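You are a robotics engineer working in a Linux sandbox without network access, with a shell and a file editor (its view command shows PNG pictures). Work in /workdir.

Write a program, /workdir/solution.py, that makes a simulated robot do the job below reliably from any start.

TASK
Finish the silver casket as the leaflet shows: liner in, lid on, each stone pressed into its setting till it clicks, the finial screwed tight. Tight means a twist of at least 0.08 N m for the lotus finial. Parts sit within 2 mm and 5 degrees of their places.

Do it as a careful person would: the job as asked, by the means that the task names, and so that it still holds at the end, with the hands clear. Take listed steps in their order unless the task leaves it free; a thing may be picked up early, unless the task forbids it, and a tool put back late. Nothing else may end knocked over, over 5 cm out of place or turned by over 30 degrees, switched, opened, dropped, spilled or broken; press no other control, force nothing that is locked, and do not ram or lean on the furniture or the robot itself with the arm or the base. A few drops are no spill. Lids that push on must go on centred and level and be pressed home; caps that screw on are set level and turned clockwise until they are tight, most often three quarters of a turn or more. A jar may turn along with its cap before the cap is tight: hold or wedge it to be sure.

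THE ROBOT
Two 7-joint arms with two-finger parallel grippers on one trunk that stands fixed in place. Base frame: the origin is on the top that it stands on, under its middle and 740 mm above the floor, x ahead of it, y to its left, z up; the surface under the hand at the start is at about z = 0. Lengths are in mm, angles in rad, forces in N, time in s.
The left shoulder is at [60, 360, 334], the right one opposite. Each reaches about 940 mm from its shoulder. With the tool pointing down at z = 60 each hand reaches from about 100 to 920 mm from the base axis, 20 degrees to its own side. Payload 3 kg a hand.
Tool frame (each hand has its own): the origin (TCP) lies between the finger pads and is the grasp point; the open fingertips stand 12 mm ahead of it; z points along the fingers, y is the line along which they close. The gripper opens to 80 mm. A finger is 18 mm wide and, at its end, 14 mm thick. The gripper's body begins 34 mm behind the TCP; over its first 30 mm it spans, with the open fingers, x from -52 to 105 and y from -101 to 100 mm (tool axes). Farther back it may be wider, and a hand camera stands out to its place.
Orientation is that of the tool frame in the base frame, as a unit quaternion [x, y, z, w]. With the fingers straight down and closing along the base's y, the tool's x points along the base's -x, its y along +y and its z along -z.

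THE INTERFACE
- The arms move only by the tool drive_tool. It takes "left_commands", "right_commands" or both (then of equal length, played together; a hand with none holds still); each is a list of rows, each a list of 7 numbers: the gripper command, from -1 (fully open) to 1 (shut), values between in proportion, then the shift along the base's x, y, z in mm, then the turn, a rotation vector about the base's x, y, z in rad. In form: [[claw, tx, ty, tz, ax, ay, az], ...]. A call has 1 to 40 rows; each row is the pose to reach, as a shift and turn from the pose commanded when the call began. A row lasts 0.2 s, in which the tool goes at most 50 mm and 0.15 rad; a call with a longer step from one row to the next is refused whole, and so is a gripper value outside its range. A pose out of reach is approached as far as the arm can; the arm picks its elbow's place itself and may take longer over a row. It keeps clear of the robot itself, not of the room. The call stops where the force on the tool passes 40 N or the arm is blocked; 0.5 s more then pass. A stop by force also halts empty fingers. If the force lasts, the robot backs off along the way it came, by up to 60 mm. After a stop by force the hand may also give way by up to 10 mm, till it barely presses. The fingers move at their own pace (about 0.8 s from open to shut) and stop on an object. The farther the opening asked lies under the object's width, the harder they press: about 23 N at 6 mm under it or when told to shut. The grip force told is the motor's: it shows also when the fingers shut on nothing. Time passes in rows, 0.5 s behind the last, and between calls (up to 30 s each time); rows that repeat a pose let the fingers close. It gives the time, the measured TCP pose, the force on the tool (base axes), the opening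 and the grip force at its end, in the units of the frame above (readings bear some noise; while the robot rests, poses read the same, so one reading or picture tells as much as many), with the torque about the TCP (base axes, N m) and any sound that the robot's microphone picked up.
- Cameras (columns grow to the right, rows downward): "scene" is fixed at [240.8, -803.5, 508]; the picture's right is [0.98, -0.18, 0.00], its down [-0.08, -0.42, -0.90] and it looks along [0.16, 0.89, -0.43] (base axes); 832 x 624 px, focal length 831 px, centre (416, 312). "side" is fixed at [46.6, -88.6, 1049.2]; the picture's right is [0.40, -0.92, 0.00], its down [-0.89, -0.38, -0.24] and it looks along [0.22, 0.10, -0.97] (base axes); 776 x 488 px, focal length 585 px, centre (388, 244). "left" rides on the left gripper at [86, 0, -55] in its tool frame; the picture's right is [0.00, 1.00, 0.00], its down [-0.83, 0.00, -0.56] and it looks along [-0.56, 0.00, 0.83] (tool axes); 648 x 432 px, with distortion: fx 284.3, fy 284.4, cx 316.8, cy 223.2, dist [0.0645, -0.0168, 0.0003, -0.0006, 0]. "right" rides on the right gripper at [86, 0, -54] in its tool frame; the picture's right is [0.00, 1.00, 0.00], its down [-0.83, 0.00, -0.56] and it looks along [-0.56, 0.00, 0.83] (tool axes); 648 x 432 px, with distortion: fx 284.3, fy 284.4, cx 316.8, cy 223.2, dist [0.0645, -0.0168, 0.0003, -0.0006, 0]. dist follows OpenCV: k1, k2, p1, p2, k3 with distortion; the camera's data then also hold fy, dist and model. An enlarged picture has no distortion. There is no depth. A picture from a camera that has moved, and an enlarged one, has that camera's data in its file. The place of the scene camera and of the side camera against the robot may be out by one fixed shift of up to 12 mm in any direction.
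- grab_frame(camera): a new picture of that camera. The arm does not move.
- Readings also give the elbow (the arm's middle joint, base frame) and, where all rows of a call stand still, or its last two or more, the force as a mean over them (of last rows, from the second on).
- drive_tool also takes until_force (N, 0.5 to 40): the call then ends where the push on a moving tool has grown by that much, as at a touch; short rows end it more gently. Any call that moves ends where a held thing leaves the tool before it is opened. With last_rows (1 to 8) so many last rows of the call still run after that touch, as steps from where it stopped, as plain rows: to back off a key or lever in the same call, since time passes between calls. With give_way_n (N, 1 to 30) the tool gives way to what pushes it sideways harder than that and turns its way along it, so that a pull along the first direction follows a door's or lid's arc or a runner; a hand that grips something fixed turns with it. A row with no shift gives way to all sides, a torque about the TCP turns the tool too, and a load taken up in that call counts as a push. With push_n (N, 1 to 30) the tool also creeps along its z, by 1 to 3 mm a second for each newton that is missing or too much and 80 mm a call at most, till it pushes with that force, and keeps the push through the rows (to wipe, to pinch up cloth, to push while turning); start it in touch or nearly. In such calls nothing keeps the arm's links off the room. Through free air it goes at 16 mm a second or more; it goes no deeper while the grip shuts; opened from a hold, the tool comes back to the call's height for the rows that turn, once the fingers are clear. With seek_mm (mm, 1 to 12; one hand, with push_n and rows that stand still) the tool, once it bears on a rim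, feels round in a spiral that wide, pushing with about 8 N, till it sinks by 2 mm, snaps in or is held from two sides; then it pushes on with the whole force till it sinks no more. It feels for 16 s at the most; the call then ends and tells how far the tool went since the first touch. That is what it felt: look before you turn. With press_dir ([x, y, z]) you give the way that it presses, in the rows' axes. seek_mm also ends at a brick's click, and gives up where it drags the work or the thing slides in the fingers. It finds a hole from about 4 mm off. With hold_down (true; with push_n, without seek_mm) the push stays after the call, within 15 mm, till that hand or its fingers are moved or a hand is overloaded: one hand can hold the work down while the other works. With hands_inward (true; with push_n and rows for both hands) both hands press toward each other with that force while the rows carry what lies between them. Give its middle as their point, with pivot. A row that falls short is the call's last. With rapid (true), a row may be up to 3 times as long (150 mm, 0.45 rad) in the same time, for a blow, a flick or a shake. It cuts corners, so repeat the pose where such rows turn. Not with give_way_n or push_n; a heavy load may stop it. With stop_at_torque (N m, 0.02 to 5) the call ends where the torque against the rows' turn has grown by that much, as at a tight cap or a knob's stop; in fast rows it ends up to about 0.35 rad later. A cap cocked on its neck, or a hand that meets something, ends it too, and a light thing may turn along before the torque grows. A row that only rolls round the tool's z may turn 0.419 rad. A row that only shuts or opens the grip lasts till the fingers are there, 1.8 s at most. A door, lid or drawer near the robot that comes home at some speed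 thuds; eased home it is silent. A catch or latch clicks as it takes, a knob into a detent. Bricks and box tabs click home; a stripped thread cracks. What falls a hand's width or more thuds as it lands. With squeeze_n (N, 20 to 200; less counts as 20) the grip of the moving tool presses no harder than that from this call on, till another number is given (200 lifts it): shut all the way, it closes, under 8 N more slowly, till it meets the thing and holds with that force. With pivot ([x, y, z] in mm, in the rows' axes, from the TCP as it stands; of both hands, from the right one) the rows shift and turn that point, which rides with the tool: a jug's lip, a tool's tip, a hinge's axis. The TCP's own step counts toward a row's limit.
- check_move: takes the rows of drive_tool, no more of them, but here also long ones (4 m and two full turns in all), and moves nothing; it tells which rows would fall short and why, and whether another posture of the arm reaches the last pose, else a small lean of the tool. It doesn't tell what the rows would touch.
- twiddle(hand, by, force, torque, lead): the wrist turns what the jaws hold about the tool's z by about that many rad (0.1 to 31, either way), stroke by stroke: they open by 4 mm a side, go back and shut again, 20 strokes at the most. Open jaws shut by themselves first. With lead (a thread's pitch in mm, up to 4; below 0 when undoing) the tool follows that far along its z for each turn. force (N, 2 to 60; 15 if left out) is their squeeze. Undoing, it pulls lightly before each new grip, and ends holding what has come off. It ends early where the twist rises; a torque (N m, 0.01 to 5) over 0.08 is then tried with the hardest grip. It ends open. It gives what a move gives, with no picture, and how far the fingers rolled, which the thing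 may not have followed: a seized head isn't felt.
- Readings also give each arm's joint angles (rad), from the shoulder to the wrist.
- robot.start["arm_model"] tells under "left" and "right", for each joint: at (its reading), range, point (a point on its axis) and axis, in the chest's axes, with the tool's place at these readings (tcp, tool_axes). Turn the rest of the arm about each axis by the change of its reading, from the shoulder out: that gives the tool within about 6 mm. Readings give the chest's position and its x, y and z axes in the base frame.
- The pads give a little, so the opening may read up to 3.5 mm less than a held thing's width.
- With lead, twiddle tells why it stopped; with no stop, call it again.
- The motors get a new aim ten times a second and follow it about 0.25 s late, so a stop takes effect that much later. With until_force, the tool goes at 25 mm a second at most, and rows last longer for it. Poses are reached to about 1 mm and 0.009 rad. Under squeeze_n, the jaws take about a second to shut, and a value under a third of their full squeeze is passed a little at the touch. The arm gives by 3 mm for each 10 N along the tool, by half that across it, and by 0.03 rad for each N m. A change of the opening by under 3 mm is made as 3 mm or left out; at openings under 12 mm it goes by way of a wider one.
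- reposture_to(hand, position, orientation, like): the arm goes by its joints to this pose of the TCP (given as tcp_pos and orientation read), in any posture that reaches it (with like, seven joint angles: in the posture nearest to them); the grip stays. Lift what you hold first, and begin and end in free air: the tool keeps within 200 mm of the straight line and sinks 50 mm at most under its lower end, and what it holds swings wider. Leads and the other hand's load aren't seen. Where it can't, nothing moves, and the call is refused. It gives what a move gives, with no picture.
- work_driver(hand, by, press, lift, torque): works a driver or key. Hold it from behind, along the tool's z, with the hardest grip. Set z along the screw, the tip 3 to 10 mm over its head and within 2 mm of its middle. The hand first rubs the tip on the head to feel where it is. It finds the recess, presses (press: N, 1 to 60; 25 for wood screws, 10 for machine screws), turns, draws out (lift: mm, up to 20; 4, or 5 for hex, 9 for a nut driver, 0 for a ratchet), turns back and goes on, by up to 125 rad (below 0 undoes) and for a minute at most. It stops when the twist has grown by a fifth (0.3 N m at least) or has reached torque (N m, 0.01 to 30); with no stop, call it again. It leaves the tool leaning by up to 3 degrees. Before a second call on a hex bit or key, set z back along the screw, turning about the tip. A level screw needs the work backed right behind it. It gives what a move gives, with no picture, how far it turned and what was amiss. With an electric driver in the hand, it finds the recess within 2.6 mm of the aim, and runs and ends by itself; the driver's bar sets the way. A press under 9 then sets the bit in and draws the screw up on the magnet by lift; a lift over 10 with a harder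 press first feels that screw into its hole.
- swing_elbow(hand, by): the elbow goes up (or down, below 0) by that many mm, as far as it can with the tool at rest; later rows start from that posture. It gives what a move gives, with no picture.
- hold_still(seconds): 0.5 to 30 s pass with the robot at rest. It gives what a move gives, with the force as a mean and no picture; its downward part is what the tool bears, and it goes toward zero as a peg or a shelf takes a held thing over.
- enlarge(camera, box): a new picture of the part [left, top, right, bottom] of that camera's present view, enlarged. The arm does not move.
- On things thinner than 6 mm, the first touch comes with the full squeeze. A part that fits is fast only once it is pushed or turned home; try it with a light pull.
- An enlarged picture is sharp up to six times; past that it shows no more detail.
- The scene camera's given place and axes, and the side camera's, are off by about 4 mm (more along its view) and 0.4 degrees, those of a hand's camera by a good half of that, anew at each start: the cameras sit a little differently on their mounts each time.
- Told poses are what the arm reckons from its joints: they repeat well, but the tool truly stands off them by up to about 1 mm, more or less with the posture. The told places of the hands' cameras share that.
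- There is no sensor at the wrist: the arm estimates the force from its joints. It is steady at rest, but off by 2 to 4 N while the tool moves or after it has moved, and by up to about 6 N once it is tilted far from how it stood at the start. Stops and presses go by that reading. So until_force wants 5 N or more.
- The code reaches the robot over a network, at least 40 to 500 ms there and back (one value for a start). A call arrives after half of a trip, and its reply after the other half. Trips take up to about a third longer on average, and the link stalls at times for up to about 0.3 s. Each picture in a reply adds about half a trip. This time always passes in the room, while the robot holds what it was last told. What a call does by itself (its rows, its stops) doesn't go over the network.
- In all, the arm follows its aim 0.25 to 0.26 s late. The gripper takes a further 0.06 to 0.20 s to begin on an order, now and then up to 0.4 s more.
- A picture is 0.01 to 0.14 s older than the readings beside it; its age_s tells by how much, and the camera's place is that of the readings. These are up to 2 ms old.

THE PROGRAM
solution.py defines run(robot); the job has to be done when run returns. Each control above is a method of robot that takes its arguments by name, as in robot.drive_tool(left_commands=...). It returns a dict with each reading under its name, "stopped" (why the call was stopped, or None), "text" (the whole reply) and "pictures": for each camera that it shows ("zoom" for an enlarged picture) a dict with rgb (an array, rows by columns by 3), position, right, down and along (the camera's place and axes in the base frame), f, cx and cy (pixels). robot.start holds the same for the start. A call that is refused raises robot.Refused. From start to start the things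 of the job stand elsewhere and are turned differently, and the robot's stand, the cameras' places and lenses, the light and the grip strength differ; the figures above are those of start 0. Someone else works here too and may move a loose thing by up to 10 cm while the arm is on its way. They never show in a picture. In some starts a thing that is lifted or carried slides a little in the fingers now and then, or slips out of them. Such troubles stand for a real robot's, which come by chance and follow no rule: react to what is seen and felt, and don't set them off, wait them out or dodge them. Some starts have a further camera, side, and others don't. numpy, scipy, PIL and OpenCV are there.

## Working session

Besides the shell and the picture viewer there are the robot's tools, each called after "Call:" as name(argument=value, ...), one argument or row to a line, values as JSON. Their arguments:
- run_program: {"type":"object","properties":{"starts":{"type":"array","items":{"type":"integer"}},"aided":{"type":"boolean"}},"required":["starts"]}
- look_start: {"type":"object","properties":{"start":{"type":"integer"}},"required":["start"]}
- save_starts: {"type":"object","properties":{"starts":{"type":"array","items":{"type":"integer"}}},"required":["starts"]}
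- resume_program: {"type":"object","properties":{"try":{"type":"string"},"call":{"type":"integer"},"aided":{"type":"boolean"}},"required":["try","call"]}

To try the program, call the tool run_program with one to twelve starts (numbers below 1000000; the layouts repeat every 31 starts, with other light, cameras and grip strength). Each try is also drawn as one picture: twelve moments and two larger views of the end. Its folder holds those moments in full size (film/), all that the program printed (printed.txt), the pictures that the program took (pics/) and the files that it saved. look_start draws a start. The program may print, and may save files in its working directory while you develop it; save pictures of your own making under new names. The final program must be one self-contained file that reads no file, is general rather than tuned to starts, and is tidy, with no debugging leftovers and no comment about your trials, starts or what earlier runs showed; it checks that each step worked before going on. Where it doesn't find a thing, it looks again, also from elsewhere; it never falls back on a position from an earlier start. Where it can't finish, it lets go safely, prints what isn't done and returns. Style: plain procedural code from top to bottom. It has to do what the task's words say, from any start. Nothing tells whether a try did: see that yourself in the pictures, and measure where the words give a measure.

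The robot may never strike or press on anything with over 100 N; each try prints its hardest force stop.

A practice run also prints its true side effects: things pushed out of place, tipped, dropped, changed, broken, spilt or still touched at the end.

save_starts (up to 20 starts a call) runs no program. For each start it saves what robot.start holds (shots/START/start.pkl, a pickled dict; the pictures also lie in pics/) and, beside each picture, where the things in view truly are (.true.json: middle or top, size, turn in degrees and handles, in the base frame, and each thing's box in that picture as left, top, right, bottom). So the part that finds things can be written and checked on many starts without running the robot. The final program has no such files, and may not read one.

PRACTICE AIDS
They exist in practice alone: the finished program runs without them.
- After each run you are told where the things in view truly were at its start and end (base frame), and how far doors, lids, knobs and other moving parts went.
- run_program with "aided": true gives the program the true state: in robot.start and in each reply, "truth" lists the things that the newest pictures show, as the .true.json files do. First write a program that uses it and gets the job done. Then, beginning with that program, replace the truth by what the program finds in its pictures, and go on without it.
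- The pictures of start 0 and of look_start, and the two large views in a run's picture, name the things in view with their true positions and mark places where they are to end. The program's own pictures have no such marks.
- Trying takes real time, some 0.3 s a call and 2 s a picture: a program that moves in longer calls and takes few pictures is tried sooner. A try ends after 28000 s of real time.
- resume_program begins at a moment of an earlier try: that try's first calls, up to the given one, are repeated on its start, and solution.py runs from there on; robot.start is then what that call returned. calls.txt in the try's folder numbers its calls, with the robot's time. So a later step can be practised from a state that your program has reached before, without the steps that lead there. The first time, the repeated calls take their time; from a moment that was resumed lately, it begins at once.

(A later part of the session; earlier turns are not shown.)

```bash
cd /workdir && cat dev/src/30_move.py dev/src/40_see.py dev/src/45_fit.py
```

```text
# ---------------------------------------------------------------- moving

def call(control, **arguments):
    """Calls a control of the robot and keeps its readings and what was heard."""
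    reply = getattr(state["robot"], control)(**arguments)
    if "left_tcp_pos" in reply:
        state["now"] = reply
    if "truth" in reply: state["truth"] = reply["truth"]  #D
    state["calls"] = state.get("calls", 0) + 1  #D
    state["heard"] += str(reply.get("heard") or "")
    if reply.get("heard") or (reply.get("stopped") and "asked" not in reply["stopped"]): trace("!!", control, reply.get("heard"), (reply.get("stopped") or "")[:100])  #D
    return reply


def reading(hand, name):
    return np.array(state["now"][f"{hand}_{name}"], float)


def tool(hand):
    return pose(reading(hand, "tcp_pos"), Rotation.from_quat(reading(hand, "orientation")).as_matrix())


def rows_for(hand, step, spin, stride=45.0, rest=0):
    count = int(np.ceil(max(np.linalg.norm(step) / stride, np.linalg.norm(spin) / 0.14, 1)))
    count = min(count, 40 - rest)
    shares = [k / count for k in range(1, count + 1)] + [1.0] * rest
    claw = 1 - state["opening"][hand] / 40
    return {f"{hand}_commands": [[float(v) for v in (claw, *step * s, *spin * s)] for s in shares]}


def nudge(hand, step, spin=(0, 0, 0), stride=45.0, rest=0, **options):
    """Shifts and turns the tool from where it was last sent. True if nothing stopped it."""
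    rows = rows_for(hand, np.array(step, float), np.array(spin, float), stride, rest)
    return not call("drive_tool", **rows, **options)["stopped"]


def can_reach(hand, target):
    rows = rows_for(hand, *difference(tool(hand), target), stride=25.0)
    return "fall short" not in call("check_move", **rows)["text"]


def move(hand, target, **options):
    """Moves the tool in a straight line. True if it got there."""
    free = nudge(hand, *difference(tool(hand), target), **options)
    gap, angle = apart(tool(hand), target)
    if not (free and gap < 4 and angle < 2): trace("move fell short", hand, target[:3, 3], gap, angle, free)  #D
    return free and gap < 4 and angle < 2


def settle(hand, target, within=0.3, **options):
    """Corrects the tool's pose until it reads as the target."""
    for share in (1, 0.8, 0.6, 0.6, 0.6):
        step, spin = difference(tool(hand), target)
        free = nudge(hand, share * step, share * spin, stride=4.0, rest=2, **options)
        gap, angle = apart(tool(hand), target)
        if not free or gap < within and angle < 0.5:
            break


def set_opening(hand, opening):
    state["opening"][hand] = float(np.clip(opening, 0, 80))
    nudge(hand, (0, 0, 0))


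def lower(hand, depth, stride, force=6):
    """Lowers the tool by depth or until it touches. True if it touched."""
    return not nudge(hand, (0, 0, -depth), stride=stride, until_force=force)


def rise(hand, z):
    """Takes the tool straight up to the height z, as far as the arm can."""
    if tool(hand)[2, 3] < z - 3:
        nudge(hand, (0, 0, z - tool(hand)[2, 3]))


def swing_is_clear(hand, start, end):
    """Whether the hand and the arm stay well clear while the joints go from start to end."""
    q = np.linspace(start, end, 30)
    tcp, R, _, _ = forward(hand, q)
    tools = [pose(p, axes) for p, axes in zip(tcp, R)]
    load = lattice([-45, 0, 45], [-45, 0, 45], [40])
    return (clearance(tools, np.vstack([HAND_BODY, load]), 16).min() > 15
            and arm_clearance(hand, q).min() > -5)


def swing(hand, target, q):
    """Takes the arm by its joints to the target, in the posture q. True if it got there."""
    try:
        call("reposture_to", hand=hand, position=target[:3, 3].tolist(), like=q.tolist(),
             orientation=Rotation.from_matrix(target[:3, :3]).as_quat().tolist())
    except state["robot"].Refused as refusal:
        trace("swing refused", hand, target[:3, 3], q, refusal)  #D
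        return False
    if np.abs(reading(hand, "joint angles") - q).max() > .3: trace("posture differs", reading(hand, "joint angles"), q)  #D
    return apart(tool(hand), target)[0] < 5


def raised(hand, target, q, z):
    """The target and its posture carried straight up to the height z; None if out of reach."""
    top = at_height(target, max(z, target[2, 3]))
    for height in np.linspace(target[2, 3], top[2, 3], 5)[1:]:
        rows, reached = solve_joints(hand, at_height(target, height)[None], q[None], 9, relax=0.03)
        q = rows[0]
        if not reached[0]:
            return None
    return top, q


def swing_over(hand, target, q):
    """Takes the tool through free air to a place right over the target."""
    for z in TRANSITS:
        way = raised(hand, target, q, z)
        if way is None:
            break
        rise(hand, z)
        if swing_is_clear(hand, reading(hand, "joint angles"), way[1]) and swing(hand, *way):
            return True
    return False


def waypoint(hand, x, y):
    """Swings the hand to a high place on its own side."""
    target = shift(x, SIDE[hand] * y, 430) @ downward(SIDE[hand] * np.degrees(np.arctan2(y - 360, x - 60)))
    q = postures(hand, [target])[0][0]
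    if not swing_over(hand, target, q):
        return hand_back_off(hand) and swing_over(hand, target, q)
    return True


def hand_back_off(hand):
    """Draws the hand up and toward the free middle of its reach."""
    rise(hand, 430)
    here = tool(hand)
    middle = np.array([430, SIDE[hand] * 250, 430])
    return move(hand, pose(middle, here[:3, :3]))


def park(hand):
    if not state["parked"][hand]:
        state["parked"][hand] = waypoint(hand, 170, 760)
    if not state["parked"][hand]:
        raise Stuck(f"the {hand} arm cannot be moved out of the way")


def way_is_clear(hand, target):
    """Whether the tool can go to the target in a straight line."""
    step, spin = difference(tool(hand), target)
    tools = [varied(tool(hand), share * np.r_[step, np.degrees(spin)]) for share in np.linspace(0, 1, 12)]
    points = np.vstack([HAND_BODY, finger_points(state["opening"][hand])])
    return clearance(tools, points, 8).min() > 4 and can_reach(hand, target)


def travel(hand, target, q, height=0):
    """Parks the other arm and brings this one to that height over the target, from above.
    True if it got there."""
    park(HANDS[hand == "left"])
    state["parked"][hand] = False
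    end = shift(z=height) @ target
    near = apart(tool(hand), end)[0] < 30 and (np.abs(reading(hand, "joint angles") - q) < [0.5] * 6 + [1.7]).all()
    if near and not state["held"] and way_is_clear(hand, end) and move(hand, end):
        return True
    if not (swing_over(hand, target, q) or waypoint(hand, 450, 250) and swing_over(hand, target, q)):
        return False
    return can_reach(hand, target) and move(hand, end, stride=30)


def travel_to_any(targets, costs=None, hands=HANDS):
    """Brings a hand to the easiest of the tool poses. Gives the hand, or None."""
    costs = crowding(targets, 40) + (0 if costs is None else np.array(costs))
    options = []
    for hand in hands:
        q, effort = postures(hand, targets)
        total = costs + effort + 0.7 * state["parked"][hand]
        options += [(total[i], hand, i, q[i]) for i in np.flatnonzero(np.isfinite(total))]
    for _, hand, i, q in sorted(options, key=lambda option: option[0])[:6]:
        if travel(hand, targets[i], q):
            return hand
    return None


# ---------------------------------------------------------------- pictures

def told_camera(picture):
    return pose(picture["position"], np.array([picture["right"], picture["down"], picture["along"]]).T)


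def make_view(hand, picture):
    """A hand camera's picture, with the tool's pose and the calibrated camera's pose."""
    holder = told_camera(picture) @ inverse(state["told mount"][hand])
    smooth = cv2.GaussianBlur(np.asarray(picture["rgb"], np.float32), (0, 0), 0.8)
    view = dict(picture, hand=hand, tool=holder, camera=holder @ state["mount"][hand],
                opening=float(reading(hand, "width")), log=np.log(smooth + 12))
    return dict(view, free=unobstructed(view))


def project(view, points):
    """Where points of the base frame fall in a view, in pixels."""
    seen = apply(inverse(view["camera"]), points)
    depth = np.maximum(seen[..., 2], 1)
    x, y = seen[..., 0] / depth, seen[..., 1] / depth
    if view.get("dist") is not None:
        k1, k2, p1, p2, k3 = view["dist"]
        r2 = np.minimum(x * x + y * y, 2.5)
        gain = 1 + r2 * (k1 + r2 * (k2 + r2 * k3))
        x, y = (x * gain + 2 * p1 * x * y + p2 * (r2 + 2 * x * x),
                y * gain + 2 * p2 * x * y + p1 * (r2 + 2 * y * y))
    return np.stack([view["cx"] + view["f"] * x, view["cy"] + view.get("fy", view["f"]) * y], -1) - 0.5


def sample(image, pixels):
    """The image's values at an array of pixels (rows by columns by 2)."""
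    return cv2.remap(image, pixels.astype(np.float32), None, cv2.INTER_LINEAR, borderMode=cv2.BORDER_REPLICATE)


def unobstructed(view):
    """The part of a view that the hand's own fingers leave free."""
    mask = np.zeros(view["log"].shape[:2], np.uint8)
    mask[5:-3, 4:-4] = 1
    inner = view["opening"] / 2 - 0.4
    for side in (1, -1):
        for block in (lattice([-9.4, 9.4], [inner, inner + 16], [-7, 12.2]),
                      np.vstack([lattice([-11, 11], [inner + 8, inner + 21], [-5]),
                                 lattice([-12, 12], [inner + 14, inner + 32], [-40])])):
            outline = project(view, apply(view["tool"], block * [1, side, 1]))
            cv2.fillConvexPoly(mask, cv2.convexHull(outline.astype(np.int32)), 0)
    return mask


def wide_view(hand):
    return make_view(hand, call("grab_frame", camera=hand)["pictures"][hand])


def close_view(hand, points, margin):
    """An enlarged view of the points, with a margin round them."""
    lens = dict(state["lens"][hand], camera=tool(hand) @ state["mount"][hand])
    sideways = margin * np.vstack([lens["camera"][:3, :2].T, -lens["camera"][:3, :2].T])
    pixels = project(lens, points[:, None] + sideways).reshape(-1, 2)
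    size = np.array(lens["rgb"].shape[1::-1])
    low = np.clip(pixels.min(0), 0, size - 40)
    high = np.clip(pixels.max(0), low + 40, size)
    reply = call("enlarge", camera=hand, box=[int(v) for v in (*low, *high)])
    return make_view(hand, reply["pictures"]["zoom"])


# ---------------------------------------------------------------- fitting shapes to pictures

def varied(T, change):
    """The pose T, shifted by the first three numbers and turned about its origin by the last three."""
    return pose(T[:3, 3] + change[:3], turn(*change[3:6])[:3, :3] @ T[:3, :3])


def placed(T, edges):
    return np.stack([apply(T, edges[:, 0]), edges[:, 1] @ T[:3, :3].T], 1)


def magnification(view, point):
    """Pixels to the mm at that point."""
    return view["f"] / max(apply(inverse(view["camera"]), point)[2], 20)


def edge_pixels(view, edges):
    """Where edge points fall in a view, and the edges' normals there."""
    pixels = project(view, edges[:, 0])
    along = unit(project(view, edges[:, 0] + 0.1 * edges[:, 1]) - pixels)
    return pixels, along[:, ::-1] * [1, -1]


def nearest_edges(view, edges, reach):
    """For each edge point: the clearest edge that the picture has within reach, its normal, and
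    a weight that is zero where the point is hidden or has no edge near it."""
    pixels, normals = edge_pixels(view, edges)
    reach = max(1.5, reach * magnification(view, edges[:, 0].mean(0)))
    steps = np.arange(-reach - 1, reach + 1.1, 0.5)
    across = pixels[:, None] + steps[:, None] * normals[:, None]
    profile = sum(sample(view["log"], across + k * normals[:, None, ::-1] * [1, -1]) for k in (-2, 0, 2)) / 3
    slope, steps = np.linalg.norm(profile[:, 2:] - profile[:, :-2], axis=2), steps[1:-1]
    best = (slope * np.exp(-0.5 * (steps / reach) ** 2))[:, 1:-1].argmax(1) + 1
    before, peak, after = (slope[np.arange(len(best)), best + k] for k in (-1, 0, 1))
    offset = steps[best] + 0.25 * np.clip((before - after) / np.minimum(before - 2 * peak + after, -1e-6), -2, 2)
    shown = sample(view["free"], pixels[:, None])[:, 0] > 0
    weight = shown * (peak >= np.maximum(before, after)) * np.minimum(peak / 0.06, 1)
    return pixels + offset[:, None] * normals, normals, weight, shown


def fit_edges(model, spread, reaches):
    """Fits the numbers of a model, which gives pairs of a view and edges, to the pictures.
    Gives the numbers and the share of the visible edge points that then lie on an edge."""
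    x = np.zeros(len(spread))
    for reach in reaches:
        matches = [nearest_edges(view, edges, reach) for view, edges in model(x)]

        def gaps(numbers):
            return np.concatenate([
                ((project(view, edges[:, 0]) - match[0]) * match[1]).sum(1) / magnification(view, edges[:, 0].mean(0))
                for (view, edges), match in zip(model(numbers), matches)])

        weights, shown = (np.concatenate([match[k] for match in matches]) for k in (2, 3))
        scale = max(0.08, reach / 5)
        x = least_squares(lambda numbers: np.r_[np.arcsinh(gaps(numbers) / scale) * weights, 2 * numbers / spread],
                          x, max_nfev=8, x_scale=np.array(spread, float)).x
    return x, ((np.abs(gaps(x)) < 0.3) * (weights > 0.25)).sum() / max(shown.sum(), 0.3 * len(shown))


def edge_scores(views, shape, start, changes, blur):
    """How well a shape's edges fit the views, blurred by so many mm, at each change of the start pose."""
    axes = Rotation.from_rotvec(changes[:, 3:], degrees=True).as_matrix() @ start[:3, :3]
    scores = 0
    for view in views:
        edges = shape(view, start)
        sigma = np.clip(blur * magnification(view, start[:3, 3]), 0.8, 9)
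        image = cv2.GaussianBlur(view["log"], (0, 0), sigma) * np.float32(sigma / 8)
        pixels = project(view, edges[:, 0] @ axes.transpose(0, 2, 1) + (start[:3, 3] + changes[:, :3])[:, None])
        normals = edge_pixels(view, placed(start, edges))[1]
        slope = (sample(cv2.Sobel(image, -1, 1, 0), pixels) * normals[:, :1]
                 + sample(cv2.Sobel(image, -1, 0, 1), pixels) * normals[:, 1:])
        scores = scores + (np.tanh(np.linalg.norm(slope, axis=2) / 0.06) * sample(view["free"], pixels)).mean(1)
    return scores


def search_edges(views, shape, start, spread):
    """Searches widely round the start pose for the pose at which a shape's edges fit best."""
    spread = np.array(spread, float)
    for count in (1500, 800, 400, 400, 300, 300, 300):
        changes = state["random"].normal(size=(count, 6)) * spread
        best = changes[np.argsort(-edge_scores(views, shape, start, changes, 0.3 * spread[:2].max()))[:20]]
        start, spread = varied(start, best.mean(0)), np.maximum(1.2 * best.std(0), 0.5 * spread)
    return start


def slide_edges(views, shape, start):
    """Tries all small level shifts of a pose, for a fit may have caught the edge next to the right one."""
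    steps = np.arange(-18, 19) * 0.35
    changes = np.pad(lattice(steps, steps, [0]), ((0, 0), (0, 3)))
    return varied(start, changes[edge_scores(views, shape, start, changes, 0.2).argmax()])


def finger_edges(opening):
    lines = [((8.3, 1.5, 11.2), (8.3, 12, 11.3)), ((-9, 1, -4.05), (-9, 7, -4.05)), ((9, 9.25, -4), (9, 9.25, 9)),
             ((9, 14.2, -4), (9, 14.1, 9)), ((-7, 7.9, -4.5), (7, 7.9, -4.5)), ((9, 10, -4.7), (9, 13.5, -4.7))]
    return np.vstack([line(*(np.array(ends) + [0, opening / 2, 0]) * [1, side, 1], 0.9)
                      for ends in lines for side in (1, -1)])


def calibrate(hand):
    """Finds how the camera sits on the hand, from where it sees the open and the shut fingers."""
    views = []
    for opening in (80, 8):
        set_opening(hand, opening)
        call("hold_still", seconds=0.5)
        views.append(close_view(hand, apply(tool(hand), finger_edges(opening)[:, 0]), 9))
        views[-1]["free"][5:-5, 5:-5] = 1
    state["mount"][hand] = finger_mount(views)


def finger_mount(views):
    told, camera = views[0]["tool"], views[0]["camera"]
    fits = []
    while len(fits) < 2 or len(fits) < 6 and max(fit[0] for fit in fits) < 0.7:
        start = search_edges(views, lambda view, T: finger_edges(view["opening"]), told, [2.5, 2.5, 2.5, 0, 0, 0])

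        def model(x):
            fingers = varied(start, np.r_[x[:3], x[3] * camera[:3, 2]])
            return [(view, placed(fingers, finger_edges(view["opening"] + slack))) for view, slack in zip(views, x[4:])]

        x, quality = fit_edges(model, [3, 3, 3, 0.15, 0.05, 0.3], [1.0, 0.6, 0.4])
        fits.append((quality, inverse(varied(start, np.r_[x[:3], x[3] * camera[:3, 2]])) @ camera))
    quality, mount = max(fits, key=lambda fit: fit[0])
    trace("calibrated", [round(fit[0], 2) for fit in fits], mount[:3, 3], (inverse(told) @ camera)[:3, 3])  #D
    return mount if quality > 0.5 else inverse(told) @ camera
```

```bash
cd /workdir && cat dev/src/50_survey.py dev/src/55_measure.py
```

```text
# ---------------------------------------------------------------- surveying the bench

def from_above(view, z):
    """A view's log colours on the map's squares at the height z, less the bench's own colour,
    and where the view shows them."""
    pixels = project(view, np.dstack([MAP_X, MAP_Y, np.full(MAP_X.shape, z)]))
    colours, shown = sample(view["log"], pixels), sample(view["free"], pixels) > 0
    middle = shown & (MAP_X > 40) & (MAP_X < 420) & (np.abs(MAP_Y) < 390)
    return colours - np.median(colours[middle if middle.sum() > 500 else shown], 0), shown


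def consensus(maps, shown, share=0.5):
    """On each square, the value that this share of the views that show it stay under."""
    ordered = np.sort(np.where(shown, maps, np.inf), 0)
    place = np.maximum(np.sum(shown, 0) - 1, 0) * share
    pair = [np.take_along_axis(ordered, index.astype(int)[None], 0)[0] for index in (np.floor(place), np.ceil(place))]
    return np.where(np.any(shown, 0), (pair[0] + pair[1]) / 2, 0).astype(np.float32)


def edge_field(views, z):
    """The edges that the views agree on at the height z, their directions as doubled angles."""
    field, weight = 0, 0.5
    for view in views:
        colours, shown = from_above(view, z)
        gx, gy = cv2.Sobel(colours, -1, 0, 1) / 8, cv2.Sobel(colours, -1, 1, 0) / 8
        doubled = ((gx + 1j * gy) ** 2).mean(2)
        shown = cv2.erode(shown.astype(np.uint8), disc(2))
        field, weight = field + shown * doubled / (np.abs(doubled) + 0.04 ** 2), weight + shown
    return field / weight


def outline_scores(field, edges, yaws):
    """For each square the best match of the edges with the field, and the yaw that gives it."""
    reach = int(np.abs(edges[:, 0, :2]).max() * 1.5 / CELL) + 2
    field = [cv2.GaussianBlur(part.astype(np.float32), (0, 0), 0.6) for part in (field.real, field.imag)]
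    scores = []
    for yaw in yaws:
        points, along = (edges[..., :2] @ [1, 1j] * np.exp(1j * np.radians(yaw))).T
        kernel = np.zeros((2 * reach + 1,) * 2, np.complex64)
        np.add.at(kernel, (np.rint(points.real / CELL).astype(int) + reach,
                           np.rint(points.imag / CELL).astype(int) + reach), -along ** 2 / len(edges))
        scores.append(cv2.filter2D(field[0], -1, kernel.real.copy()) + cv2.filter2D(field[1], -1, kernel.imag.copy()))
    return np.max(scores, 0), np.array(yaws)[np.argmax(scores, 0)]


def peaks(scores, count, spacing, least):
    """The squares with the highest scores, at least spacing apart."""
    scores, found = scores.copy(), []
    while len(found) < count and scores.max() > least:
        at = np.unravel_index(scores.argmax(), scores.shape)
        found.append(at)
        scores[np.hypot(MAP_X - MAP_X[at], MAP_Y - MAP_Y[at]) < spacing] = -np.inf
    return found


def covered(part, margin):
    mask = np.any([footprint(apply(part["pose"], solid)) for solid in SOLIDS[part["kind"]]], 0)
    return cv2.dilate(mask.astype(np.uint8), disc(margin)) > 0


def blurred(image, sigma):
    return cv2.GaussianBlur(image.astype(np.float32), (0, 0), sigma / CELL)


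def standing_out(image, size):
    """How far each patch of that size exceeds its surroundings."""
    return blurred(image, size / 4) - blurred(image, size * 1.2)


def leaflet_heights(bright):
    """The slopes of the leaflets, whose front edges show as long steps from dark to bright."""
    step = cv2.filter2D(bright, -1, np.float32([[-0.2]] * 5 + [[0.2]] * 5)).clip(-0.3, 0.3)
    scores, yaws = outline_scores(step + 0j, line((0, -210, 0), (0, 210, 0)), np.arange(-15, 16, 1.5))
    heights = 1.45 * (MAP_X - 505)
    for at in peaks(scores * (MAP_X > 350) * (MAP_X < 560), 3, 380, 0.08):
        offset = (MAP_X - MAP_X[at] + 1j * (MAP_Y - MAP_Y[at])) * np.exp(-1j * np.radians(yaws[at]))
        heights = np.maximum(heights, 1.45 * (offset.real + 4) - 5 * np.maximum(np.abs(offset.imag) - 225, 0))
    return heights.clip(0, 272) + 900 * (MAP_X > 690)


def other_work(yellow, casket):
    """The heights of the neighbours' work to both sides, and of their wooden rests near by."""
    rests = (blurred(yellow, 3) - blurred(yellow, 70) > 0.14).astype(np.uint8)
    rests = cv2.morphologyEx(cv2.morphologyEx(rests, cv2.MORPH_CLOSE, disc(8)), cv2.MORPH_OPEN, disc(16))
    away = np.abs(MAP_Y - casket[1, 3])
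    return np.maximum(43 * rests * (away > 300), np.clip(1.4 * (away - 450), 0, 210))


def find_boxes(views, kinds, allowed, tints):
    """Finds the large things of these kinds by their outlines, each where no other lies."""
    found = []
    for kind in kinds:
        scores, yaws = outline_scores(edge_field(views, EDGES[kind][0, 0, 2]), EDGES[kind], range(0, 180, 3))
        scores *= allowed & ((blurred(tints["amethyst"], 15) > 0.25) == (kind == "liner"))
        state.setdefault("dbg", {})[kind] = [round(float(scores[a]), 2) for a in peaks(scores, 2, 40, 0)]  #D
        for at in peaks(scores, 1, 60, 0.2):
            found.append(dict(kind=kind, score=scores[at], pose=shift(MAP_X[at], MAP_Y[at]) @ turn(z=yaws[at])))
            allowed = allowed & ~covered(found[-1], 30)
    return found


def find_small(views, allowed, tints):
    """Finds the stones by their colours and the lying finial by its outline."""
    found = []
    for kind in STONES:
        scores = standing_out(tints[kind], 12) * allowed
        for at in peaks(scores, 6, 18 if kind == "turquoise" else 11, 0.18):
            found.append(dict(kind=kind, score=scores[at], pose=shift(MAP_X[at], MAP_Y[at])))
    flank = np.array([[z - 16, radius, 0] for radius, z in FINIAL_PROFILE])
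    outline = [line(p * [1, side, 1], q * [1, side, 1], 2) for p, q in zip(flank, flank[1:]) for side in (1, -1)]
    outline = np.vstack(outline + [line((-16, -9, 0), (-16, 9, 0), 2)])
    for z in (0, 8):
        scores, yaws = outline_scores(edge_field(views, z + 12), outline, range(0, 360, 10))
        scores *= allowed & (np.max([standing_out(tint, 16) for tint in tints.values()], 0) < 0.12)
        for at in peaks(scores * (np.abs(state["floor"] - z) < 4), 3, 25, 0.15):
            lying = shift(MAP_X[at], MAP_Y[at], z + 10.3) @ turn(z=yaws[at]) @ shift(x=-16) @ turn(y=90)
            found.append(dict(kind="finial", score=scores[at], pose=lying))
    return found


def read_bench(views, done):
    """Maps the bench from the views and lists the things of the job, those done with first."""
    colours, shown = map(np.array, zip(*[from_above(view, 6) for view in views]))
    tints = {kind: consensus(colours @ np.float32(hue), shown) for kind, hue in HUES.items()}
    leaflets = leaflet_heights(consensus(colours.mean(3), shown))
    allowed = (MAP_X > -45) & shown.any(0) & (robot_heights() < 30) & (leaflets < 12)
    parts = done or find_boxes(views, ["casket"], allowed, tints)
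    if not parts:
        return []
    parts[0]["set"] = True
    others = other_work(consensus(colours @ np.float32([0.5, 0.5, -1]), shown), parts[0]["pose"])
    state["ground"] = np.max([leaflets, others, robot_heights()], 0).astype(np.float32)
    allowed &= (others < 30) & ~covered(parts[0], 2)
    missing = [kind for kind in ("liner", "board", "lid") if kind not in [part["kind"] for part in parts]]
    parts = parts + find_boxes(views, missing, allowed & ~covered(parts[0], 30), tints)
    state["floor"] = 0 * MAP_X
    for part in parts:
        if part["kind"] == "board":
            state["floor"] = 8.0 * covered(part, 0)
        else:
            allowed &= ~covered(part, 2)
    return parts + sorted(find_small(views, allowed, tints), key=lambda part: -part["score"])


VIEWPOINTS = (      # where the right and the left hand's cameras look down from
    ([(370, -330), (370, -90), (200, -190)], [(200, 190), (370, 150), (370, 400), (250, 620)]),
    ([(300, -420), (300, -150), (150, -90), (400, 20)], [(150, 90), (300, 250), (330, 520), (150, 640)]))


def survey(number):
    """Looks over the whole bench, from other places each time, and lists the loose parts anew."""
    views = []
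    for hand, spots in zip(("right", "left"), VIEWPOINTS[number % 2]):
        for x, y in spots:
            targets = [shift(x, y, 370) @ downward(yaw, 33) @ shift(-86, 0, 54) for yaw in range(0, 360, 30)]
            if travel_to_any(targets, hands=[hand]):
                state["opening"][hand] = 8
                nudge(hand, (0, 0, 0), rest=2)
                views.append(wide_view(hand))
    found = read_bench(views, [part for part in state["parts"] if part.get("set")])
    state["parts"] = []
    for part in found:
        if sum(other["kind"] == part["kind"] for other in state["parts"]) < len(SETTINGS.get(part["kind"], "1")):
            state["parts"].append(part)
    trace("survey", [(p["kind"][:3], round(float(p["score"]), 2), *np.round(middle(p)[:2]).astype(int).tolist()) for p in state["parts"]])  #D
    map_obstacles()


# ---------------------------------------------------------------- measuring parts closely

COMPASS = oval(1, 1, 0, count=48)[:, 0, :2]
FLOORS = np.array([0, 8, 12, 56])           # bench, sorting board, casket's plinth, lid on the casket


def corners(part, T=None):
    return apply(part["pose"] if T is None else T, np.vstack(SOLIDS[part["kind"]]))


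def middle(part):
    return apply(part["pose"], (0, 0, np.vstack(SOLIDS[part["kind"]])[:, 2].max() / 2))


def stone_outline(view, kind, centre):
    """How far a stone's patch of colour reaches in each direction of a view, and in which
    directions its end is in plain sight. None if no such patch lies near the centre."""
    tint = view["log"] @ np.float32(HUES[kind])
    tint -= np.median(tint)
    scale = magnification(view, centre)
    _, labels, stats, middles = cv2.connectedComponentsWithStats((tint > 0.5).astype(np.uint8))
    areas, gaps = stats[:, 4] / scale ** 2, np.linalg.norm(middles - project(view, centre), axis=1) / scale
    gaps[(areas < 30) | (areas > 520)] = np.inf
    if gaps.min() > 22:
        return None
    patch = labels == gaps.argmin()
    patch = (cv2.dilate(patch.astype(np.uint8), np.ones((7, 7))) > 0) & (tint > np.median(tint[patch]) / 2)
    patch = cv2.morphologyEx(patch.astype(np.uint8), cv2.MORPH_OPEN, np.ones((3, 3)))
    points = np.argwhere(patch)[:, ::-1]
    reach = points @ COMPASS.T
    ends = points[reach.argmax(0)]
    plain = cv2.erode(view["free"], np.ones((5, 5)))[ends[:, 1], ends[:, 0]]
    return dict(view=view, reach=reach.max(0) + 0.3, plain=plain / scale)


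def outline_gaps(outline, points):
    """By how many mm the hull of the points passes the outline in each direction."""
    return ((project(outline["view"], points) @ COMPASS.T).max(-2) - outline["reach"]) * outline["plain"]


def fit_stone(kind, outlines, start, spread, floor=None):
    """Fits a stone's pose to its outlines, its lowest corner near the floor. Gives pose and misfit."""
    def gaps(x):
        points = apply(varied(start, x), CORNERS[kind])
        seen = np.concatenate([outline_gaps(o, points) + x[6] * (o["plain"] > 0) for o in outlines])
        return np.r_[np.arcsinh(seen / 0.25) * 0.6, x / [*spread, 0.1], 0 if floor is None else (points[:, 2].min() - floor) / 0.9]

    fit = least_squares(gaps, np.zeros(7), x_scale=np.r_[spread, 0.1], max_nfev=25)
    count = sum(np.count_nonzero(o["plain"]) for o in outlines)
    return varied(start, fit.x), np.sqrt(2 * fit.cost / max(count - 3, 1)) / 2.4


def locate_stone(part, views):
    """A loose stone's pose, whichever way it lies; None if it is not there."""
    kind, guess = part["kind"], middle(part)
    dump("stone", kind, views, part["pose"], None)  #D
    outlines = [outline for outline in (stone_outline(view, kind, guess) for view in views) if outline]
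    if len(outlines) < len(views):
        return None
    centres = [2 * (o["reach"] @ COMPASS) / len(COMPASS) for o in outlines]
    centre = least_squares(lambda p: np.r_[np.ravel([project(v, p) - c for v, c in zip(views, centres)]), p[2] - guess[2]], guess).x
    floor = FLOORS[np.abs(centre[2] - 5.5 - FLOORS).argmin()]
    rolls = {"turquoise": (0, 45, 90, 135), "amethyst": (0, 45), "garnet": (0,)}[kind]
    fits = []
    for tilts in ((0,), (30, 60), (90, 120), (150, 180)):
        tries = [shift(*centre) @ turn(z=yaw) @ turn(y=tilt) @ turn(z=roll) @ shift(z=-4.5)
                 for tilt in tilts for roll in rolls for yaw in range(0, 360, 15)]
        misfit = 0
        for outline in outlines:
            gaps = outline_gaps(outline, np.array([apply(T, CORNERS[kind]) for T in tries]))
            misfit = misfit + ((gaps - gaps @ COMPASS @ COMPASS.T * 2 / len(COMPASS)) ** 2).sum(1)
        loose = 30 if tilts[0] else 0.3
        fits.append(fit_stone(kind, outlines, tries[misfit.argmin()], [5, 5, 5, loose, loose, 30], floor))
    T, misfit = min(fits, key=lambda fit: fit[1])
    if fits[0][1] < 1.25 * misfit + 0.03:
        T, misfit = fits[0]
    trace("stone", kind, show(T), "floor", floor, [(round(lean(f[0])), round(float(f[1]), 2)) for f in fits])  #D
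    return T if misfit < 0.45 else None


def finial_edges(view, T):
    """The outline that the finial, collar and bud, shows to a view."""
    pieces = [CORNERS["finial"][keep] for keep in (CORNERS["finial"][:, 2] <= 9, CORNERS["finial"][:, 2] >= 9)]
    pixels = [project(view, apply(T, piece)).astype(np.float32) for piece in pieces]
    edges = []
    for piece, own, other in zip(pieces, pixels, pixels[::-1]):
        hull = piece[cv2.convexHull(own, returnPoints=False)[:, 0]]
        outline = np.vstack([line(p, q, 1.2) for p, q in zip(hull, np.roll(hull, -1, 0))])
        inside = [cv2.pointPolygonTest(cv2.convexHull(other), tuple(p), True) for p in project(view, apply(T, outline[:, 0]))]
        edges.append(outline[np.array(inside) < -1])
    return np.vstack(edges)


def visible_edges(kind, view, T):
    if kind == "finial":
        return finial_edges(view, T)
    skirt = SKIRTS.get(kind, EDGES[kind][:0])
    outward = ((apply(inverse(T), view["camera"][:3, 3]) - skirt[:, 0]) * np.cross(skirt[:, 1], (0, 0, 1))).sum(1)
    return np.vstack([EDGES[kind], skirt[outward > 12]])


def fit_shape(kind, views, start, spread):
    """Fits the pose of a part that is known by its edges. Gives the pose and the fit's quality."""
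    def shape(view, T):
        return visible_edges(kind, view, T)

    dump("shape", kind, views, start, spread)  #D
    start = search_edges(views, shape, start, spread)
    for reaches in ((1.0,), (0.8,), (0.6, 0.4)):
        if reaches[0] < 1:
            start = slide_edges(views, shape, start)
        edges = [shape(view, start) for view in views]
        x, quality = fit_edges(lambda x: [(v, placed(varied(start, x), e)) for v, e in zip(views, edges)], spread, reaches)
        start = varied(start, x)
    return start, quality


def best_shape(kind, views, tries, enough):
    """The best of the fits from several starts and spreads; stops at one that is good enough."""
    fits = []
    for start, spread in tries:
        fits.append(fit_shape(kind, views, start, spread))
        if fits[-1][1] > enough:
            break
    T, quality = max(fits, key=lambda fit: fit[1])
    trace("shape", kind, show(T), [round(float(f[1]), 2) for f in fits])  #D
    return T, quality


def locate_finial(part, views):
    """The loose finial's pose, lying or standing; None if it is not there."""
    x, y, z = middle(part)
    floor = FLOORS[np.abs(z - (17 if lean(part["pose"]) < 45 else 10.3) - FLOORS).argmin()]
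    standing = [(shift(x, y, floor), [4, 4, 0.8, 0.3, 0.3, 0.1])]
    yaw = np.degrees(np.arctan2(part["pose"][1, 2], part["pose"][0, 2]))
    lying = [(shift(x, y, floor + 10.3) @ turn(z=yaw + by) @ shift(x=-17) @ turn(y=90), [5, 5, 1, 3, 3, 14])
             for by in (0, 180, 30, -30, 150, 210, 90, 270)]
    T, quality = best_shape("finial", views, standing * 2 + lying if lean(part["pose"]) < 45 else lying + standing, 0.62)
    return T if quality > 0.42 else None


def locate(part, views):
    """Measures a part anew. False if it is not where it was."""
    if part["kind"] in STONES:
        T = locate_stone(part, views)
    elif part["kind"] == "finial":
        T = locate_finial(part, views)
    else:
        T, quality = best_shape(part["kind"], views, [(part["pose"], spread) for spread in (
            [3, 3, 1, 0.5, 0.5, 2], [6, 6, 2, 1, 1, 4], [2, 2, 1, 0.5, 0.5, 1.5], [6, 6, 5, 5, 5, 5])], 0.6)
        T = T if quality > 0.4 else None
    if T is not None:
        part["pose"] = T
    return T is not None


def view_of(hand, part):
    """A close view of a part."""
    points = apply(part["pose"], EDGES["casket"][:, 0]) if part["kind"] == "casket" else corners(part)
    return close_view(hand, points, 12 if part["kind"] in CORNERS else 8)


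def past(view, points):
    """The view without what lies behind these points."""
    hidden = np.zeros_like(view["free"])
    cv2.fillConvexPoly(hidden, cv2.convexHull(project(view, points).astype(np.int32)), 1)
    return dict(view, free=view["free"] * (1 - cv2.dilate(hidden, np.ones((9, 9)))))
```

```bash
cd /workdir && cat dev/src/60_plan.py dev/src/70_handle.py dev/src/80_assemble.py dev/src/90_main.py dev/src/99_trace.py
```

```text
# ---------------------------------------------------------------- planning grips

ROUND = ("lid", "garnet", "finial")         # gripped on a round part, from any side
# Where a part is gripped: the height of that point on its axis, how far ahead of the TCP the
# point is best held, and how far at the most.
GRIPS = {"liner": (22, 0, 8), "lid": (19, 7, 10), "finial": (16, 6.5, 10), **dict.fromkeys(STONES, (3.15, 6, 12.2))}
TILTS = (0, 10, 20, 30, 40, 47, -10, -20, -27, -33)


def width_along(part, axis):
    """The part's width where it is gripped, along an axis of the base frame."""
    if part["kind"] in CORNERS:
        return np.ptp(corners(part) @ axis)
    return {"liner": 6.0, "lid": 16.0}[part["kind"]]


def closing_yaws(part):
    """The tool's headings for gripping a part, each with how far the pads then are from square."""
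    kind, R = part["kind"], part["pose"][:3, :3]
    if kind in ROUND:
        level = R[:, 2] if abs(R[2, 2]) < 0.97 else np.array([1, 0, 0])
    else:
        level = R[:, np.abs(R[2, :2]).argmin()]
    for yaw in np.degrees(np.arctan2(level[1], level[0])) + np.arange(0, 360, 15):
        across = np.abs(turn(z=yaw)[:3, 1] @ R)
        square = np.hypot(*across[:2]) if kind in ROUND else across[0] if kind == "liner" else across[:2].max()
        yield yaw, np.degrees(np.arccos(min(square, 1)))


def pad_place(kind, slopes):
    """Where on the pads (across, ahead) to hold a part so that at each tilt the fingertips stay
    within the room that there is under the gripped point."""
    across = np.arange(-6, 6.1, 1)
    ahead = np.full(len(across), GRIPS[kind][1], float)
    for tilt, room in slopes:
        down = -downward(0, tilt)[2]
        ahead = np.maximum(ahead, FINGERTIP + (8.4 * abs(down[0]) - across * down[0] - room) / down[2])
    best = (ahead + 0.25 * np.abs(across)).argmin()
    return across[best], ahead[best]


def grips(part):
    """The ways to grip a part: the tool's pose, its opening, the tilt to let go at, a cost, and
    whether the part can go straight to its place like that."""
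    kind, T = part["kind"], part["pose"]
    point = apply(T, (0, 0, GRIPS[kind][0]))
    offsets, upright = corners(part) - point, lean(T) < 8
    for yaw, skew in closing_yaws(part):
        axis = turn(z=yaw)[:3, 1]
        if kind == "liner" and skew > 12:
            continue
        lengthwise = kind != "turquoise" or abs(axis @ T[:3, 1]) > 0.7
        opening = width_along(part, axis) + (10 if kind in CORNERS else 20)
        for tilt in TILTS:
            for after in [tilt] if upright else TILTS:
                spin = turn(*axis * (after - tilt))[:3, :3]
                leaning = np.degrees(np.arccos(np.clip(spin[2] @ T[:3, 2], -1, 1)))
                if kind == "finial" and leaning > 17 and after != tilt:
                    continue
                for gap in (2.7, 1.3, 3.8) if kind in CORNERS else (0,):
                    rooms = [-(offsets @ up).min() - gap if gap else 14 if kind == "liner" else 5 for up in ((0, 0, 1), spin[2])]
                    across, ahead = pad_place(kind, zip((tilt, after), rooms))
                    final = upright and tilt == 0 and skew < 3 and lengthwise and gap in (0, 2.7)
                    cost = skew / 12 + (abs(tilt) + abs(after)) / 60 + 0.4 * (tilt < -25) + 0.4 * (after < -25) + 0.5 * (gap > 3)
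                    if not upright:
                        cost += max(leaning - 10, 0) / 10 + 2 * (not lengthwise) + 0.6 * max(ahead - 9, 0)
                    if ahead < GRIPS[kind][2] + (gap > 3):
                        yield dict(tool=shift(*point) @ downward(yaw, tilt) @ shift(-across, 0, -ahead),
                                   opening=opening, after=after, final=final, cost=cost + 4 * (not final))


def symmetries(kind):
    return range(0, 360, {"garnet": 15, "finial": 15, "amethyst": 90}.get(kind, 180))


def reachable(hand, tools, costs):
    """The tool poses that the hand reaches, each with its cost and posture, easiest first."""
    usable = np.flatnonzero(np.isfinite(costs))
    if not len(usable):
        return []
    q, effort = postures(hand, [tools[i] for i in usable])
    return sorted([(costs[i] + effort[k], i, q[k]) for k, i in enumerate(usable) if np.isfinite(effort[k])], key=lambda o: o[0])


def placings(hand, part, hold, job):
    """The tool poses and postures that put a part, held like that, in its place; easiest first."""
    tools = [seat(job) @ shift(z=job["proud"]) @ turn(z=by) @ inverse(hold) for by in symmetries(part["kind"])]
    opening = width_along(part, (part["pose"] @ inverse(hold))[:3, 1]) + 5
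    costs = crowding(tools, opening, fingers=part["kind"] in STONES)
    return [(cost, tools[i], q) for cost, i, q in reachable(hand, tools, costs)]


def seat(job):
    return job["host"]["pose"] @ shift(*job["at"])


def plans(part, job, settled=None):
    """The best ways to take up a part, best first. The settled hand is loath to move."""
    map_obstacles(without=part)
    options = list(grips(part))
    costs = np.array([option["cost"] for option in options])
    for opening in {round(option["opening"]) for option in options}:
        same = [i for i, option in enumerate(options) if round(option["opening"]) == opening]
        costs[same] += crowding([options[i]["tool"] for i in same], opening)
    found = []
    for hand in HANDS:
        extra = 0.7 * state["parked"][hand] + np.zeros(len(options))
        if settled:
            extra += [min(apart(tool(hand), option["tool"])[1] / 12, 1) if hand == settled else 2 for option in options]
        order = np.argsort(costs + extra)
        ways = []
        for batch in (order[:60], order[60:300], order[300:1200:3]):
            ways = ways or reachable(hand, [option["tool"] for option in options],
                                     np.where(np.isin(np.arange(len(order)), batch), costs + extra, np.inf))
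        for cost, i, q in ways[:5]:
            plan = dict(options[i], hand=hand, q=q)
            if plan["final"]:
                ends = placings(hand, part, inverse(plan["tool"]) @ part["pose"], job)
                plan["final"] = bool(ends)
                cost += ends[0][0] / 2 if ends else 5
            found.append(dict(plan, cost=cost))
    return sorted(found, key=lambda plan: plan["cost"])


def free_spots(hand, part, job):
    """Open, level places on the bench where this hand can leave a part for the hand that sets it."""
    heights, radius = state["heights"][2], np.linalg.norm(corners(part) - middle(part), axis=1).max()
    room = [cv2.distanceTransform(free.astype(np.uint8), cv2.DIST_L2, 3) * CELL
            for free in ((heights < 1) & (MAP_X > 0), (heights > 7) & (heights < 9), heights < 35)]
    setter = min(HANDS, key=lambda h: abs(np.hypot(*(seat(job)[:2, 3] - (60, 360 * SIDE[h]))) - 560))
    scores = np.minimum(np.maximum(room[0], room[1]) - radius, 32) / 8 + np.minimum(room[2], 115) / 40
    scores -= np.hypot(MAP_X - seat(job)[0, 3], MAP_Y - seat(job)[1, 3]) / 400
    for arm in (hand, setter):
        scores -= np.maximum(np.abs(np.hypot(MAP_X - 60, MAP_Y - 360 * SIDE[arm]) - 540) - 150, 0) / 30
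    scores[np.maximum(room[0], room[1]) < radius + 5] = -np.inf
    return [(MAP_X[at], MAP_Y[at], float(heights[at]), -scores[at]) for at in peaks(scores, 6, 60, -20)]


# ---------------------------------------------------------------- taking up and putting down

def above(T, height):
    return shift(z=height) @ T


def look_from_above(hand, part):
    """Measures the part under the hand; a small one also with the camera right over it."""
    hover, views = tool(hand), []
    aside = shift(*-70 * unit(np.cross(hover[:3, 1], (0, 0, -1)))) @ hover
    if part["kind"] in CORNERS and way_is_clear(hand, aside):
        move(hand, aside, rest=2)
        views.append(view_of(hand, part))
    move(hand, hover, rest=2)
    return locate(part, views + [view_of(hand, part)])


def approach(part, job):
    """Brings a hand over a part and measures it there. Gives the plan for taking it up, or None
    if the part is not there."""
    hand, height = None, 45 if part["kind"] in CORNERS else 60
    for _ in range(6):
        options = plans(part, job, settled=hand)
        trace("plans", part["kind"], [(o["hand"][0], round(float(o["cost"]), 1), o["final"], round(180 - lean(o["tool"])), o["after"]) for o in options[:3]])  #D
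        if options and options[0]["hand"] == hand:
            gap, angle = apart(tool(hand), above(options[0]["tool"], height))
            if gap < 12 and angle < 10:
                return options[0]
        plan = next((plan for plan in options if travel(plan["hand"], plan["tool"], plan["q"], height)), None)
        if plan is None:
            return None
        hand = plan["hand"]
        set_opening(hand, max(plan["opening"], 40))
        if not look_from_above(hand, part):
            return None
        check(part)  #D
    return None


def holds(hand, part):
    return reading(hand, "width") > {"liner": 2.5, "lid": 11, "finial": 13}.get(part["kind"], 5)


def take_up(part, plan):
    """Grips and lifts a part. Gives its pose in the tool's frame, or None if the grip missed."""
    hand, target = plan["hand"], plan["tool"]
    height = tool(hand)[2, 3] - target[2, 3]
    state["opening"][hand] = plan["opening"]
    settle(hand, above(target, height), within=1.0)
    blocked = lower(hand, height - 3, stride=5, force=9)
    if not blocked:
        settle(hand, target, within=0.5, until_force=9)
        hold = inverse(tool(hand)) @ part["pose"]
        hold[1, 3] -= apply(hold, (0, 0, GRIPS[part["kind"]][0]))[1]
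        set_opening(hand, 0)
        trace("gripped", part["kind"], "width", reading(hand, "width"), "off", difference(target, tool(hand))[0])  #D
        nudge(hand, (0, 0, 12), stride=4)
    rise(hand, target[2, 3] + 45)
    if blocked or not holds(hand, part):
        trace("missed", blocked)  #D
        set_opening(hand, plan["opening"])
        return None
    state["held"] = (hand, part, hold)
    return hold


def let_go(hand, part, hold, by=8):
    """Opens the hand a little and draws it straight up."""
    part["pose"] = tool(hand) @ hold
    set_opening(hand, reading(hand, "width") + by)
    state["held"] = None
    nudge(hand, (0, 0, 24), stride=6)


def put_down(hand, part, hold, job, tilt):
    """Sets the held part down on a free spot, the tool at that tilt or as near it as can be."""
    map_obstacles(without=part)
    spots = free_spots(hand, part, job)
    for share in (1, 0.8, 0.5, 0):
        tools, costs = [], []
        for x, y, z, cost in spots:
            for yaw in range(0, 360, 20):
                T = downward(yaw, tilt * share)
                centre = middle(dict(part, pose=T @ hold))
                lowest = min(corners(part, T @ hold)[:, 2].min(), apply(T, finger_points(0))[:, 2].min() - 0.6)
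                tools.append(shift(x - centre[0], y - centre[1], z - lowest) @ T)
                outward = unit(np.array([x - 60, y - 360 * SIDE[hand]]))
                costs.append(cost + 4 * abs((T @ hold)[:2, 2] @ outward + 0.3))     # a lying part's top to the side
        costs = costs + crowding(tools, float(reading(hand, "width")) + 8)
        for _, i, q in reachable(hand, tools, costs)[:5]:
            if travel(hand, tools[i], q, 25):
                if holds(hand, part):
                    lower(hand, tool(hand)[2, 3] - tools[i][2, 3] - 5, stride=5, force=8) or lower(hand, 5.4, stride=1, force=6)
                    let_go(hand, part, hold, by=12)
                    trace("put down", show(part["pose"]), "tilt", tilt * share)  #D
                state["held"] = None
                return
    raise Stuck(f"there is no room to put the {part['kind']} down")


# ---------------------------------------------------------------- putting the parts in their places

def held_pose(hand, part, hold):
    """Where the held part now sits in the hand; None if it has slid too far to be set like that."""
    kind, expected = part["kind"], tool(hand) @ hold
    view = view_of(hand, dict(part, pose=expected))
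    expected = view["tool"] @ hold
    if kind in STONES:
        outline = stone_outline(view, kind, middle(dict(part, pose=expected)))
        if outline is None:
            return None
        dump("held", kind, [view], expected, None)  #D
        T, misfit = fit_stone(kind, [outline], expected, [0.8, 0.8, 0.3, 1, 1, 4])
        good = misfit < 0.3 and apart(T, expected)[0] < 1.3
    elif kind == "finial":
        T, quality = fit_shape(kind, [view], expected, [1, 1, 0.5, 1.5, 1.5, 0.1])
        good = quality > 0.3 and apart(T, expected)[0] < 2 and lean(T) < 4
    else:
        T, quality = best_shape(kind, [view], [(expected, [1, 1, 1, 1, 1, 1.5]), (expected, [3, 3, 3, 5, 5, 5])], 0.55)
        good = quality > 0.35 and lean(T) < 7
    trace("in hand", kind, "moved (tool axes)", (inverse(view["tool"]) @ T)[:3, 3] - hold[:3, 3], np.degrees(difference(expected, T)[1]), misfit if kind in STONES else quality, good)  #D
    return inverse(view["tool"]) @ T if good else None


def aim(hand, part, hold, job):
    """Measures the place for the held part. Gives the tool pose that seats it, or None."""
    host, now = job["host"], tool(hand) @ hold
    if not locate(host, [past(view_of(hand, host), corners(part, now))]):
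        return None
    check(host)  #D
    goal = shift(*seat(job)[:3, 3]) @ turn(z=heading(seat(job)))
    if part["kind"] in ("garnet", "finial"):
        goal = shift(*goal[:3, 3]) @ turn(z=heading(now))
    else:
        goal = min((goal @ turn(z=by) for by in symmetries(part["kind"])), key=lambda T: apart(T, now)[1])
    if part["kind"] in CORNERS:
        level = downward(heading(goal) - heading(now) + heading(tool(hand)) + 180)
        return shift(*goal[:3, 3] - (level @ hold)[:3, 3]) @ level
    return goal @ inverse(hold)


def bring(hand, part, hold, job):
    """Carries the held part over its place. Gives how it is held and the tool pose that seats it;
    None if it has to be put down again or is lost."""
    height = {"liner": 105, "lid": 70, "finial": 22}.get(part["kind"], 18)
    if any(travel(hand, T, q, height) for _, T, q in placings(hand, part, hold, job)[:4]) and holds(hand, part):
        call("hold_still", seconds=0.5)
        hold = held_pose(hand, part, hold)
        target = None if hold is None else aim(hand, part, hold, job)
        if target is not None:
            return hold, target
    return None


def set_box(hand, part, hold, target, job):
    """Lowers the liner or the lid into the casket and presses it home. True if it went all the
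    way down; if not, the hand keeps it."""
    entry = 40 if part["kind"] == "liner" else 10
    move(hand, above(target, entry + 4), stride=12)
    settle(hand, above(target, entry))
    if not lower(hand, entry - 3, stride=2, force=9):
        lower(hand, 12, stride=0.6, force=16)
    trace("box down", part["kind"], difference(target, tool(hand))[0], reading(hand, "ft_force"))  #D
    if tool(hand)[2, 3] > target[2, 3] + 1.8 or not holds(hand, part):
        return False
    let_go(hand, part, hold, by=12)
    part["pose"] = seat(job)
    return True


def press(hand, target):
    """Presses with the shut fingertips, step by step and free of side force, till a click comes."""
    set_opening(hand, 0)
    settle(hand, above(target, 6))
    idle = reading(hand, "ft_force")
    state["heard"] = ""
    nudge(hand, (0, 0, -4), stride=1, rest=3)
    for _ in range(16):
        force = reading(hand, "ft_force") - idle
        trace("  press", difference(target, tool(hand))[0], force, state["heard"])  #D
        if state["heard"] or force[2] > 33:
            break
        nudge(hand, (0.12 * force[0], 0.12 * force[1], -1), stride=0.5, rest=3)
    clicked = bool(state["heard"]) and tool(hand)[2, 3] < target[2, 3] + 1.2
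    nudge(hand, (0, 0, 40), stride=10)
    return clicked


def set_stone(hand, part, hold, target, job):
    """Stands a stone in the mouth of its setting and presses it home. True if it clicked in."""
    settle(hand, above(target, 5.5), within=0.25)
    idle = reading(hand, "ft_force")
    nudge(hand, (0, 0, -4.6), stride=1, rest=3)
    trace("stone down", part["kind"], difference(target, tool(hand))[0], reading(hand, "ft_force") - idle)  #D
    let_go(hand, part, hold, by=6)
    top = seat(job)[:3, 3] + (0, 0, CORNERS[part["kind"]][:, 2].max() + FINGERTIP)
    if not press(hand, pose(top, target[:3, :3])):
        return False
    part["pose"] = target @ hold
    return True


def screw_on(hand, part, hold, target, job):
    raise Stuck("todo")


def next_part(kind):
    """The likeliest loose part of that kind; looks over the bench again if none is known."""
    for again in range(3):
        loose = [part for part in state["parts"] if part["kind"] == kind and not part.get("set")]
        if loose:
            return max(loose, key=lambda part: part["score"])
        survey(again + 1)
    raise Stuck(f"no loose {kind} is to be seen")


def install(job):
    """Fetches a part and sets it in its place, by way of free spots where it needs a new grip."""
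    kind = job["kind"]
    for _ in range(10):
        part = next_part(kind)
        part["score"] = 2
        plan = approach(part, job)
        if plan is None:
            state["parts"] = [other for other in state["parts"] if other is not part]
            continue
        hand, hold = plan["hand"], take_up(part, plan)
        if hold is None:
            continue
        setter = set_stone if kind in STONES else screw_on if kind == "finial" else set_box
        for _ in range(3 if plan["final"] else 0):
            aimed = state["held"] and bring(hand, part, hold, job)
            if not aimed:
                break
            if setter(hand, part, *aimed, job):
                part["set"] = True
                return part
        if state["held"] and holds(hand, part):
            put_down(hand, part, hold, job, plan["after"])
        state["held"] = None
    raise Stuck(f"the {kind} would not go in its place")


# ---------------------------------------------------------------- the job

def begin(robot):
    start = robot.start
    state.clear()
    state.update(robot=robot, now=start, heard="", parts=[], held=None, random=np.random.default_rng(0),
                 arms=start["arm_model"], chest=np.array(start["chest position"], float),
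                 opening={hand: 80.0 for hand in HANDS}, parked={hand: False for hand in HANDS})
    state["lens"] = {hand: start["pictures"][hand] for hand in HANDS}
    state["told mount"] = {hand: inverse(tool(hand)) @ told_camera(state["lens"][hand]) for hand in HANDS}
    state["mount"] = dict(state["told mount"])
    unseen = np.clip(1.5 * (MAP_X - 340), 90, 275) + 900 * (MAP_X > 740)
    state["ground"] = np.maximum(robot_heights(), unseen).astype(np.float32)
    map_obstacles()


def assemble():
    for hand in HANDS:
        hand_back_off(hand)
    for hand in HANDS:
        calibrate(hand)
    survey(0)
    casket = state["parts"][0]
    install(dict(kind="liner", host=casket, at=(0, 0, 16), proud=0))
    lid = install(dict(kind="lid", host=casket, at=(0, 0, 46), proud=0))
    for kind in STONES:
        for at in SETTINGS[kind]:
            install(dict(kind=kind, host=lid, at=(*at, LID_TOP), proud=1.5))
            keep()  #D
    install(dict(kind="finial", host=lid, at=(0, 0, BOSS_TOP), proud=4))


def run(robot):
    begin(robot)
    try:
        assemble()
    except Stuck as reason:
        print("Not done:", reason)
    for hand in HANDS:
        rise(hand, 250)
np.set_printoptions(precision=2, suppress=True, linewidth=200, legacy="1.25")  #D
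def trace(*words):  #D
    line = " ".join([f"[{state.get('now',{}).get('time_s',0):.0f}]"] + [str(round(float(w), 2) if isinstance(w, (float, np.floating)) else w) for w in words])  #D
    if state.get("offline"): print(line)  #D
    else: open("trace.txt", "a").write(line + "\n")  #D
def show(T): return np.r_[T[:3, 3], heading(T), lean(T)]  #D
def check(part):  #D
    near = [t for t in state.get("truth") or [] if part["kind"] in t["name"].split()[-1]]  #D
    if near:  #D
        t = min(near, key=lambda t: np.linalg.norm(t["centre"] - middle(part)))  #D
        trace("   truth err", part["kind"], middle(part) - t["centre"], "yaw", (heading(part["pose"]) - t["yaw"] + 45) % 90 - 45, "tilt", t["tilt"])  #D
def keep():  #D
    import pickle; pickle.dump({k: v for k, v in state.items() if k not in ("robot", "now", "heights")}, open("state_%d.pkl" % state["now"]["time_s"], "wb"))  #D
def dump(tag, kind, views, start, spread):  #D
    if state.get("offline") or state.get("dumped") is views[-1]["rgb"]: return  #D
    import pickle; state["dumped"] = views[-1]["rgb"]; state["dumps"] = state.get("dumps", 0) + 1  #D
    pickle.dump((kind, [{k: v for k, v in view.items() if k != "log"} for view in views], start, spread, state.get("truth")), open("fit_%04d_%03d_%s_%s.pkl" % (state["now"]["time_s"], state["dumps"], tag, kind), "wb"))  #D
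```

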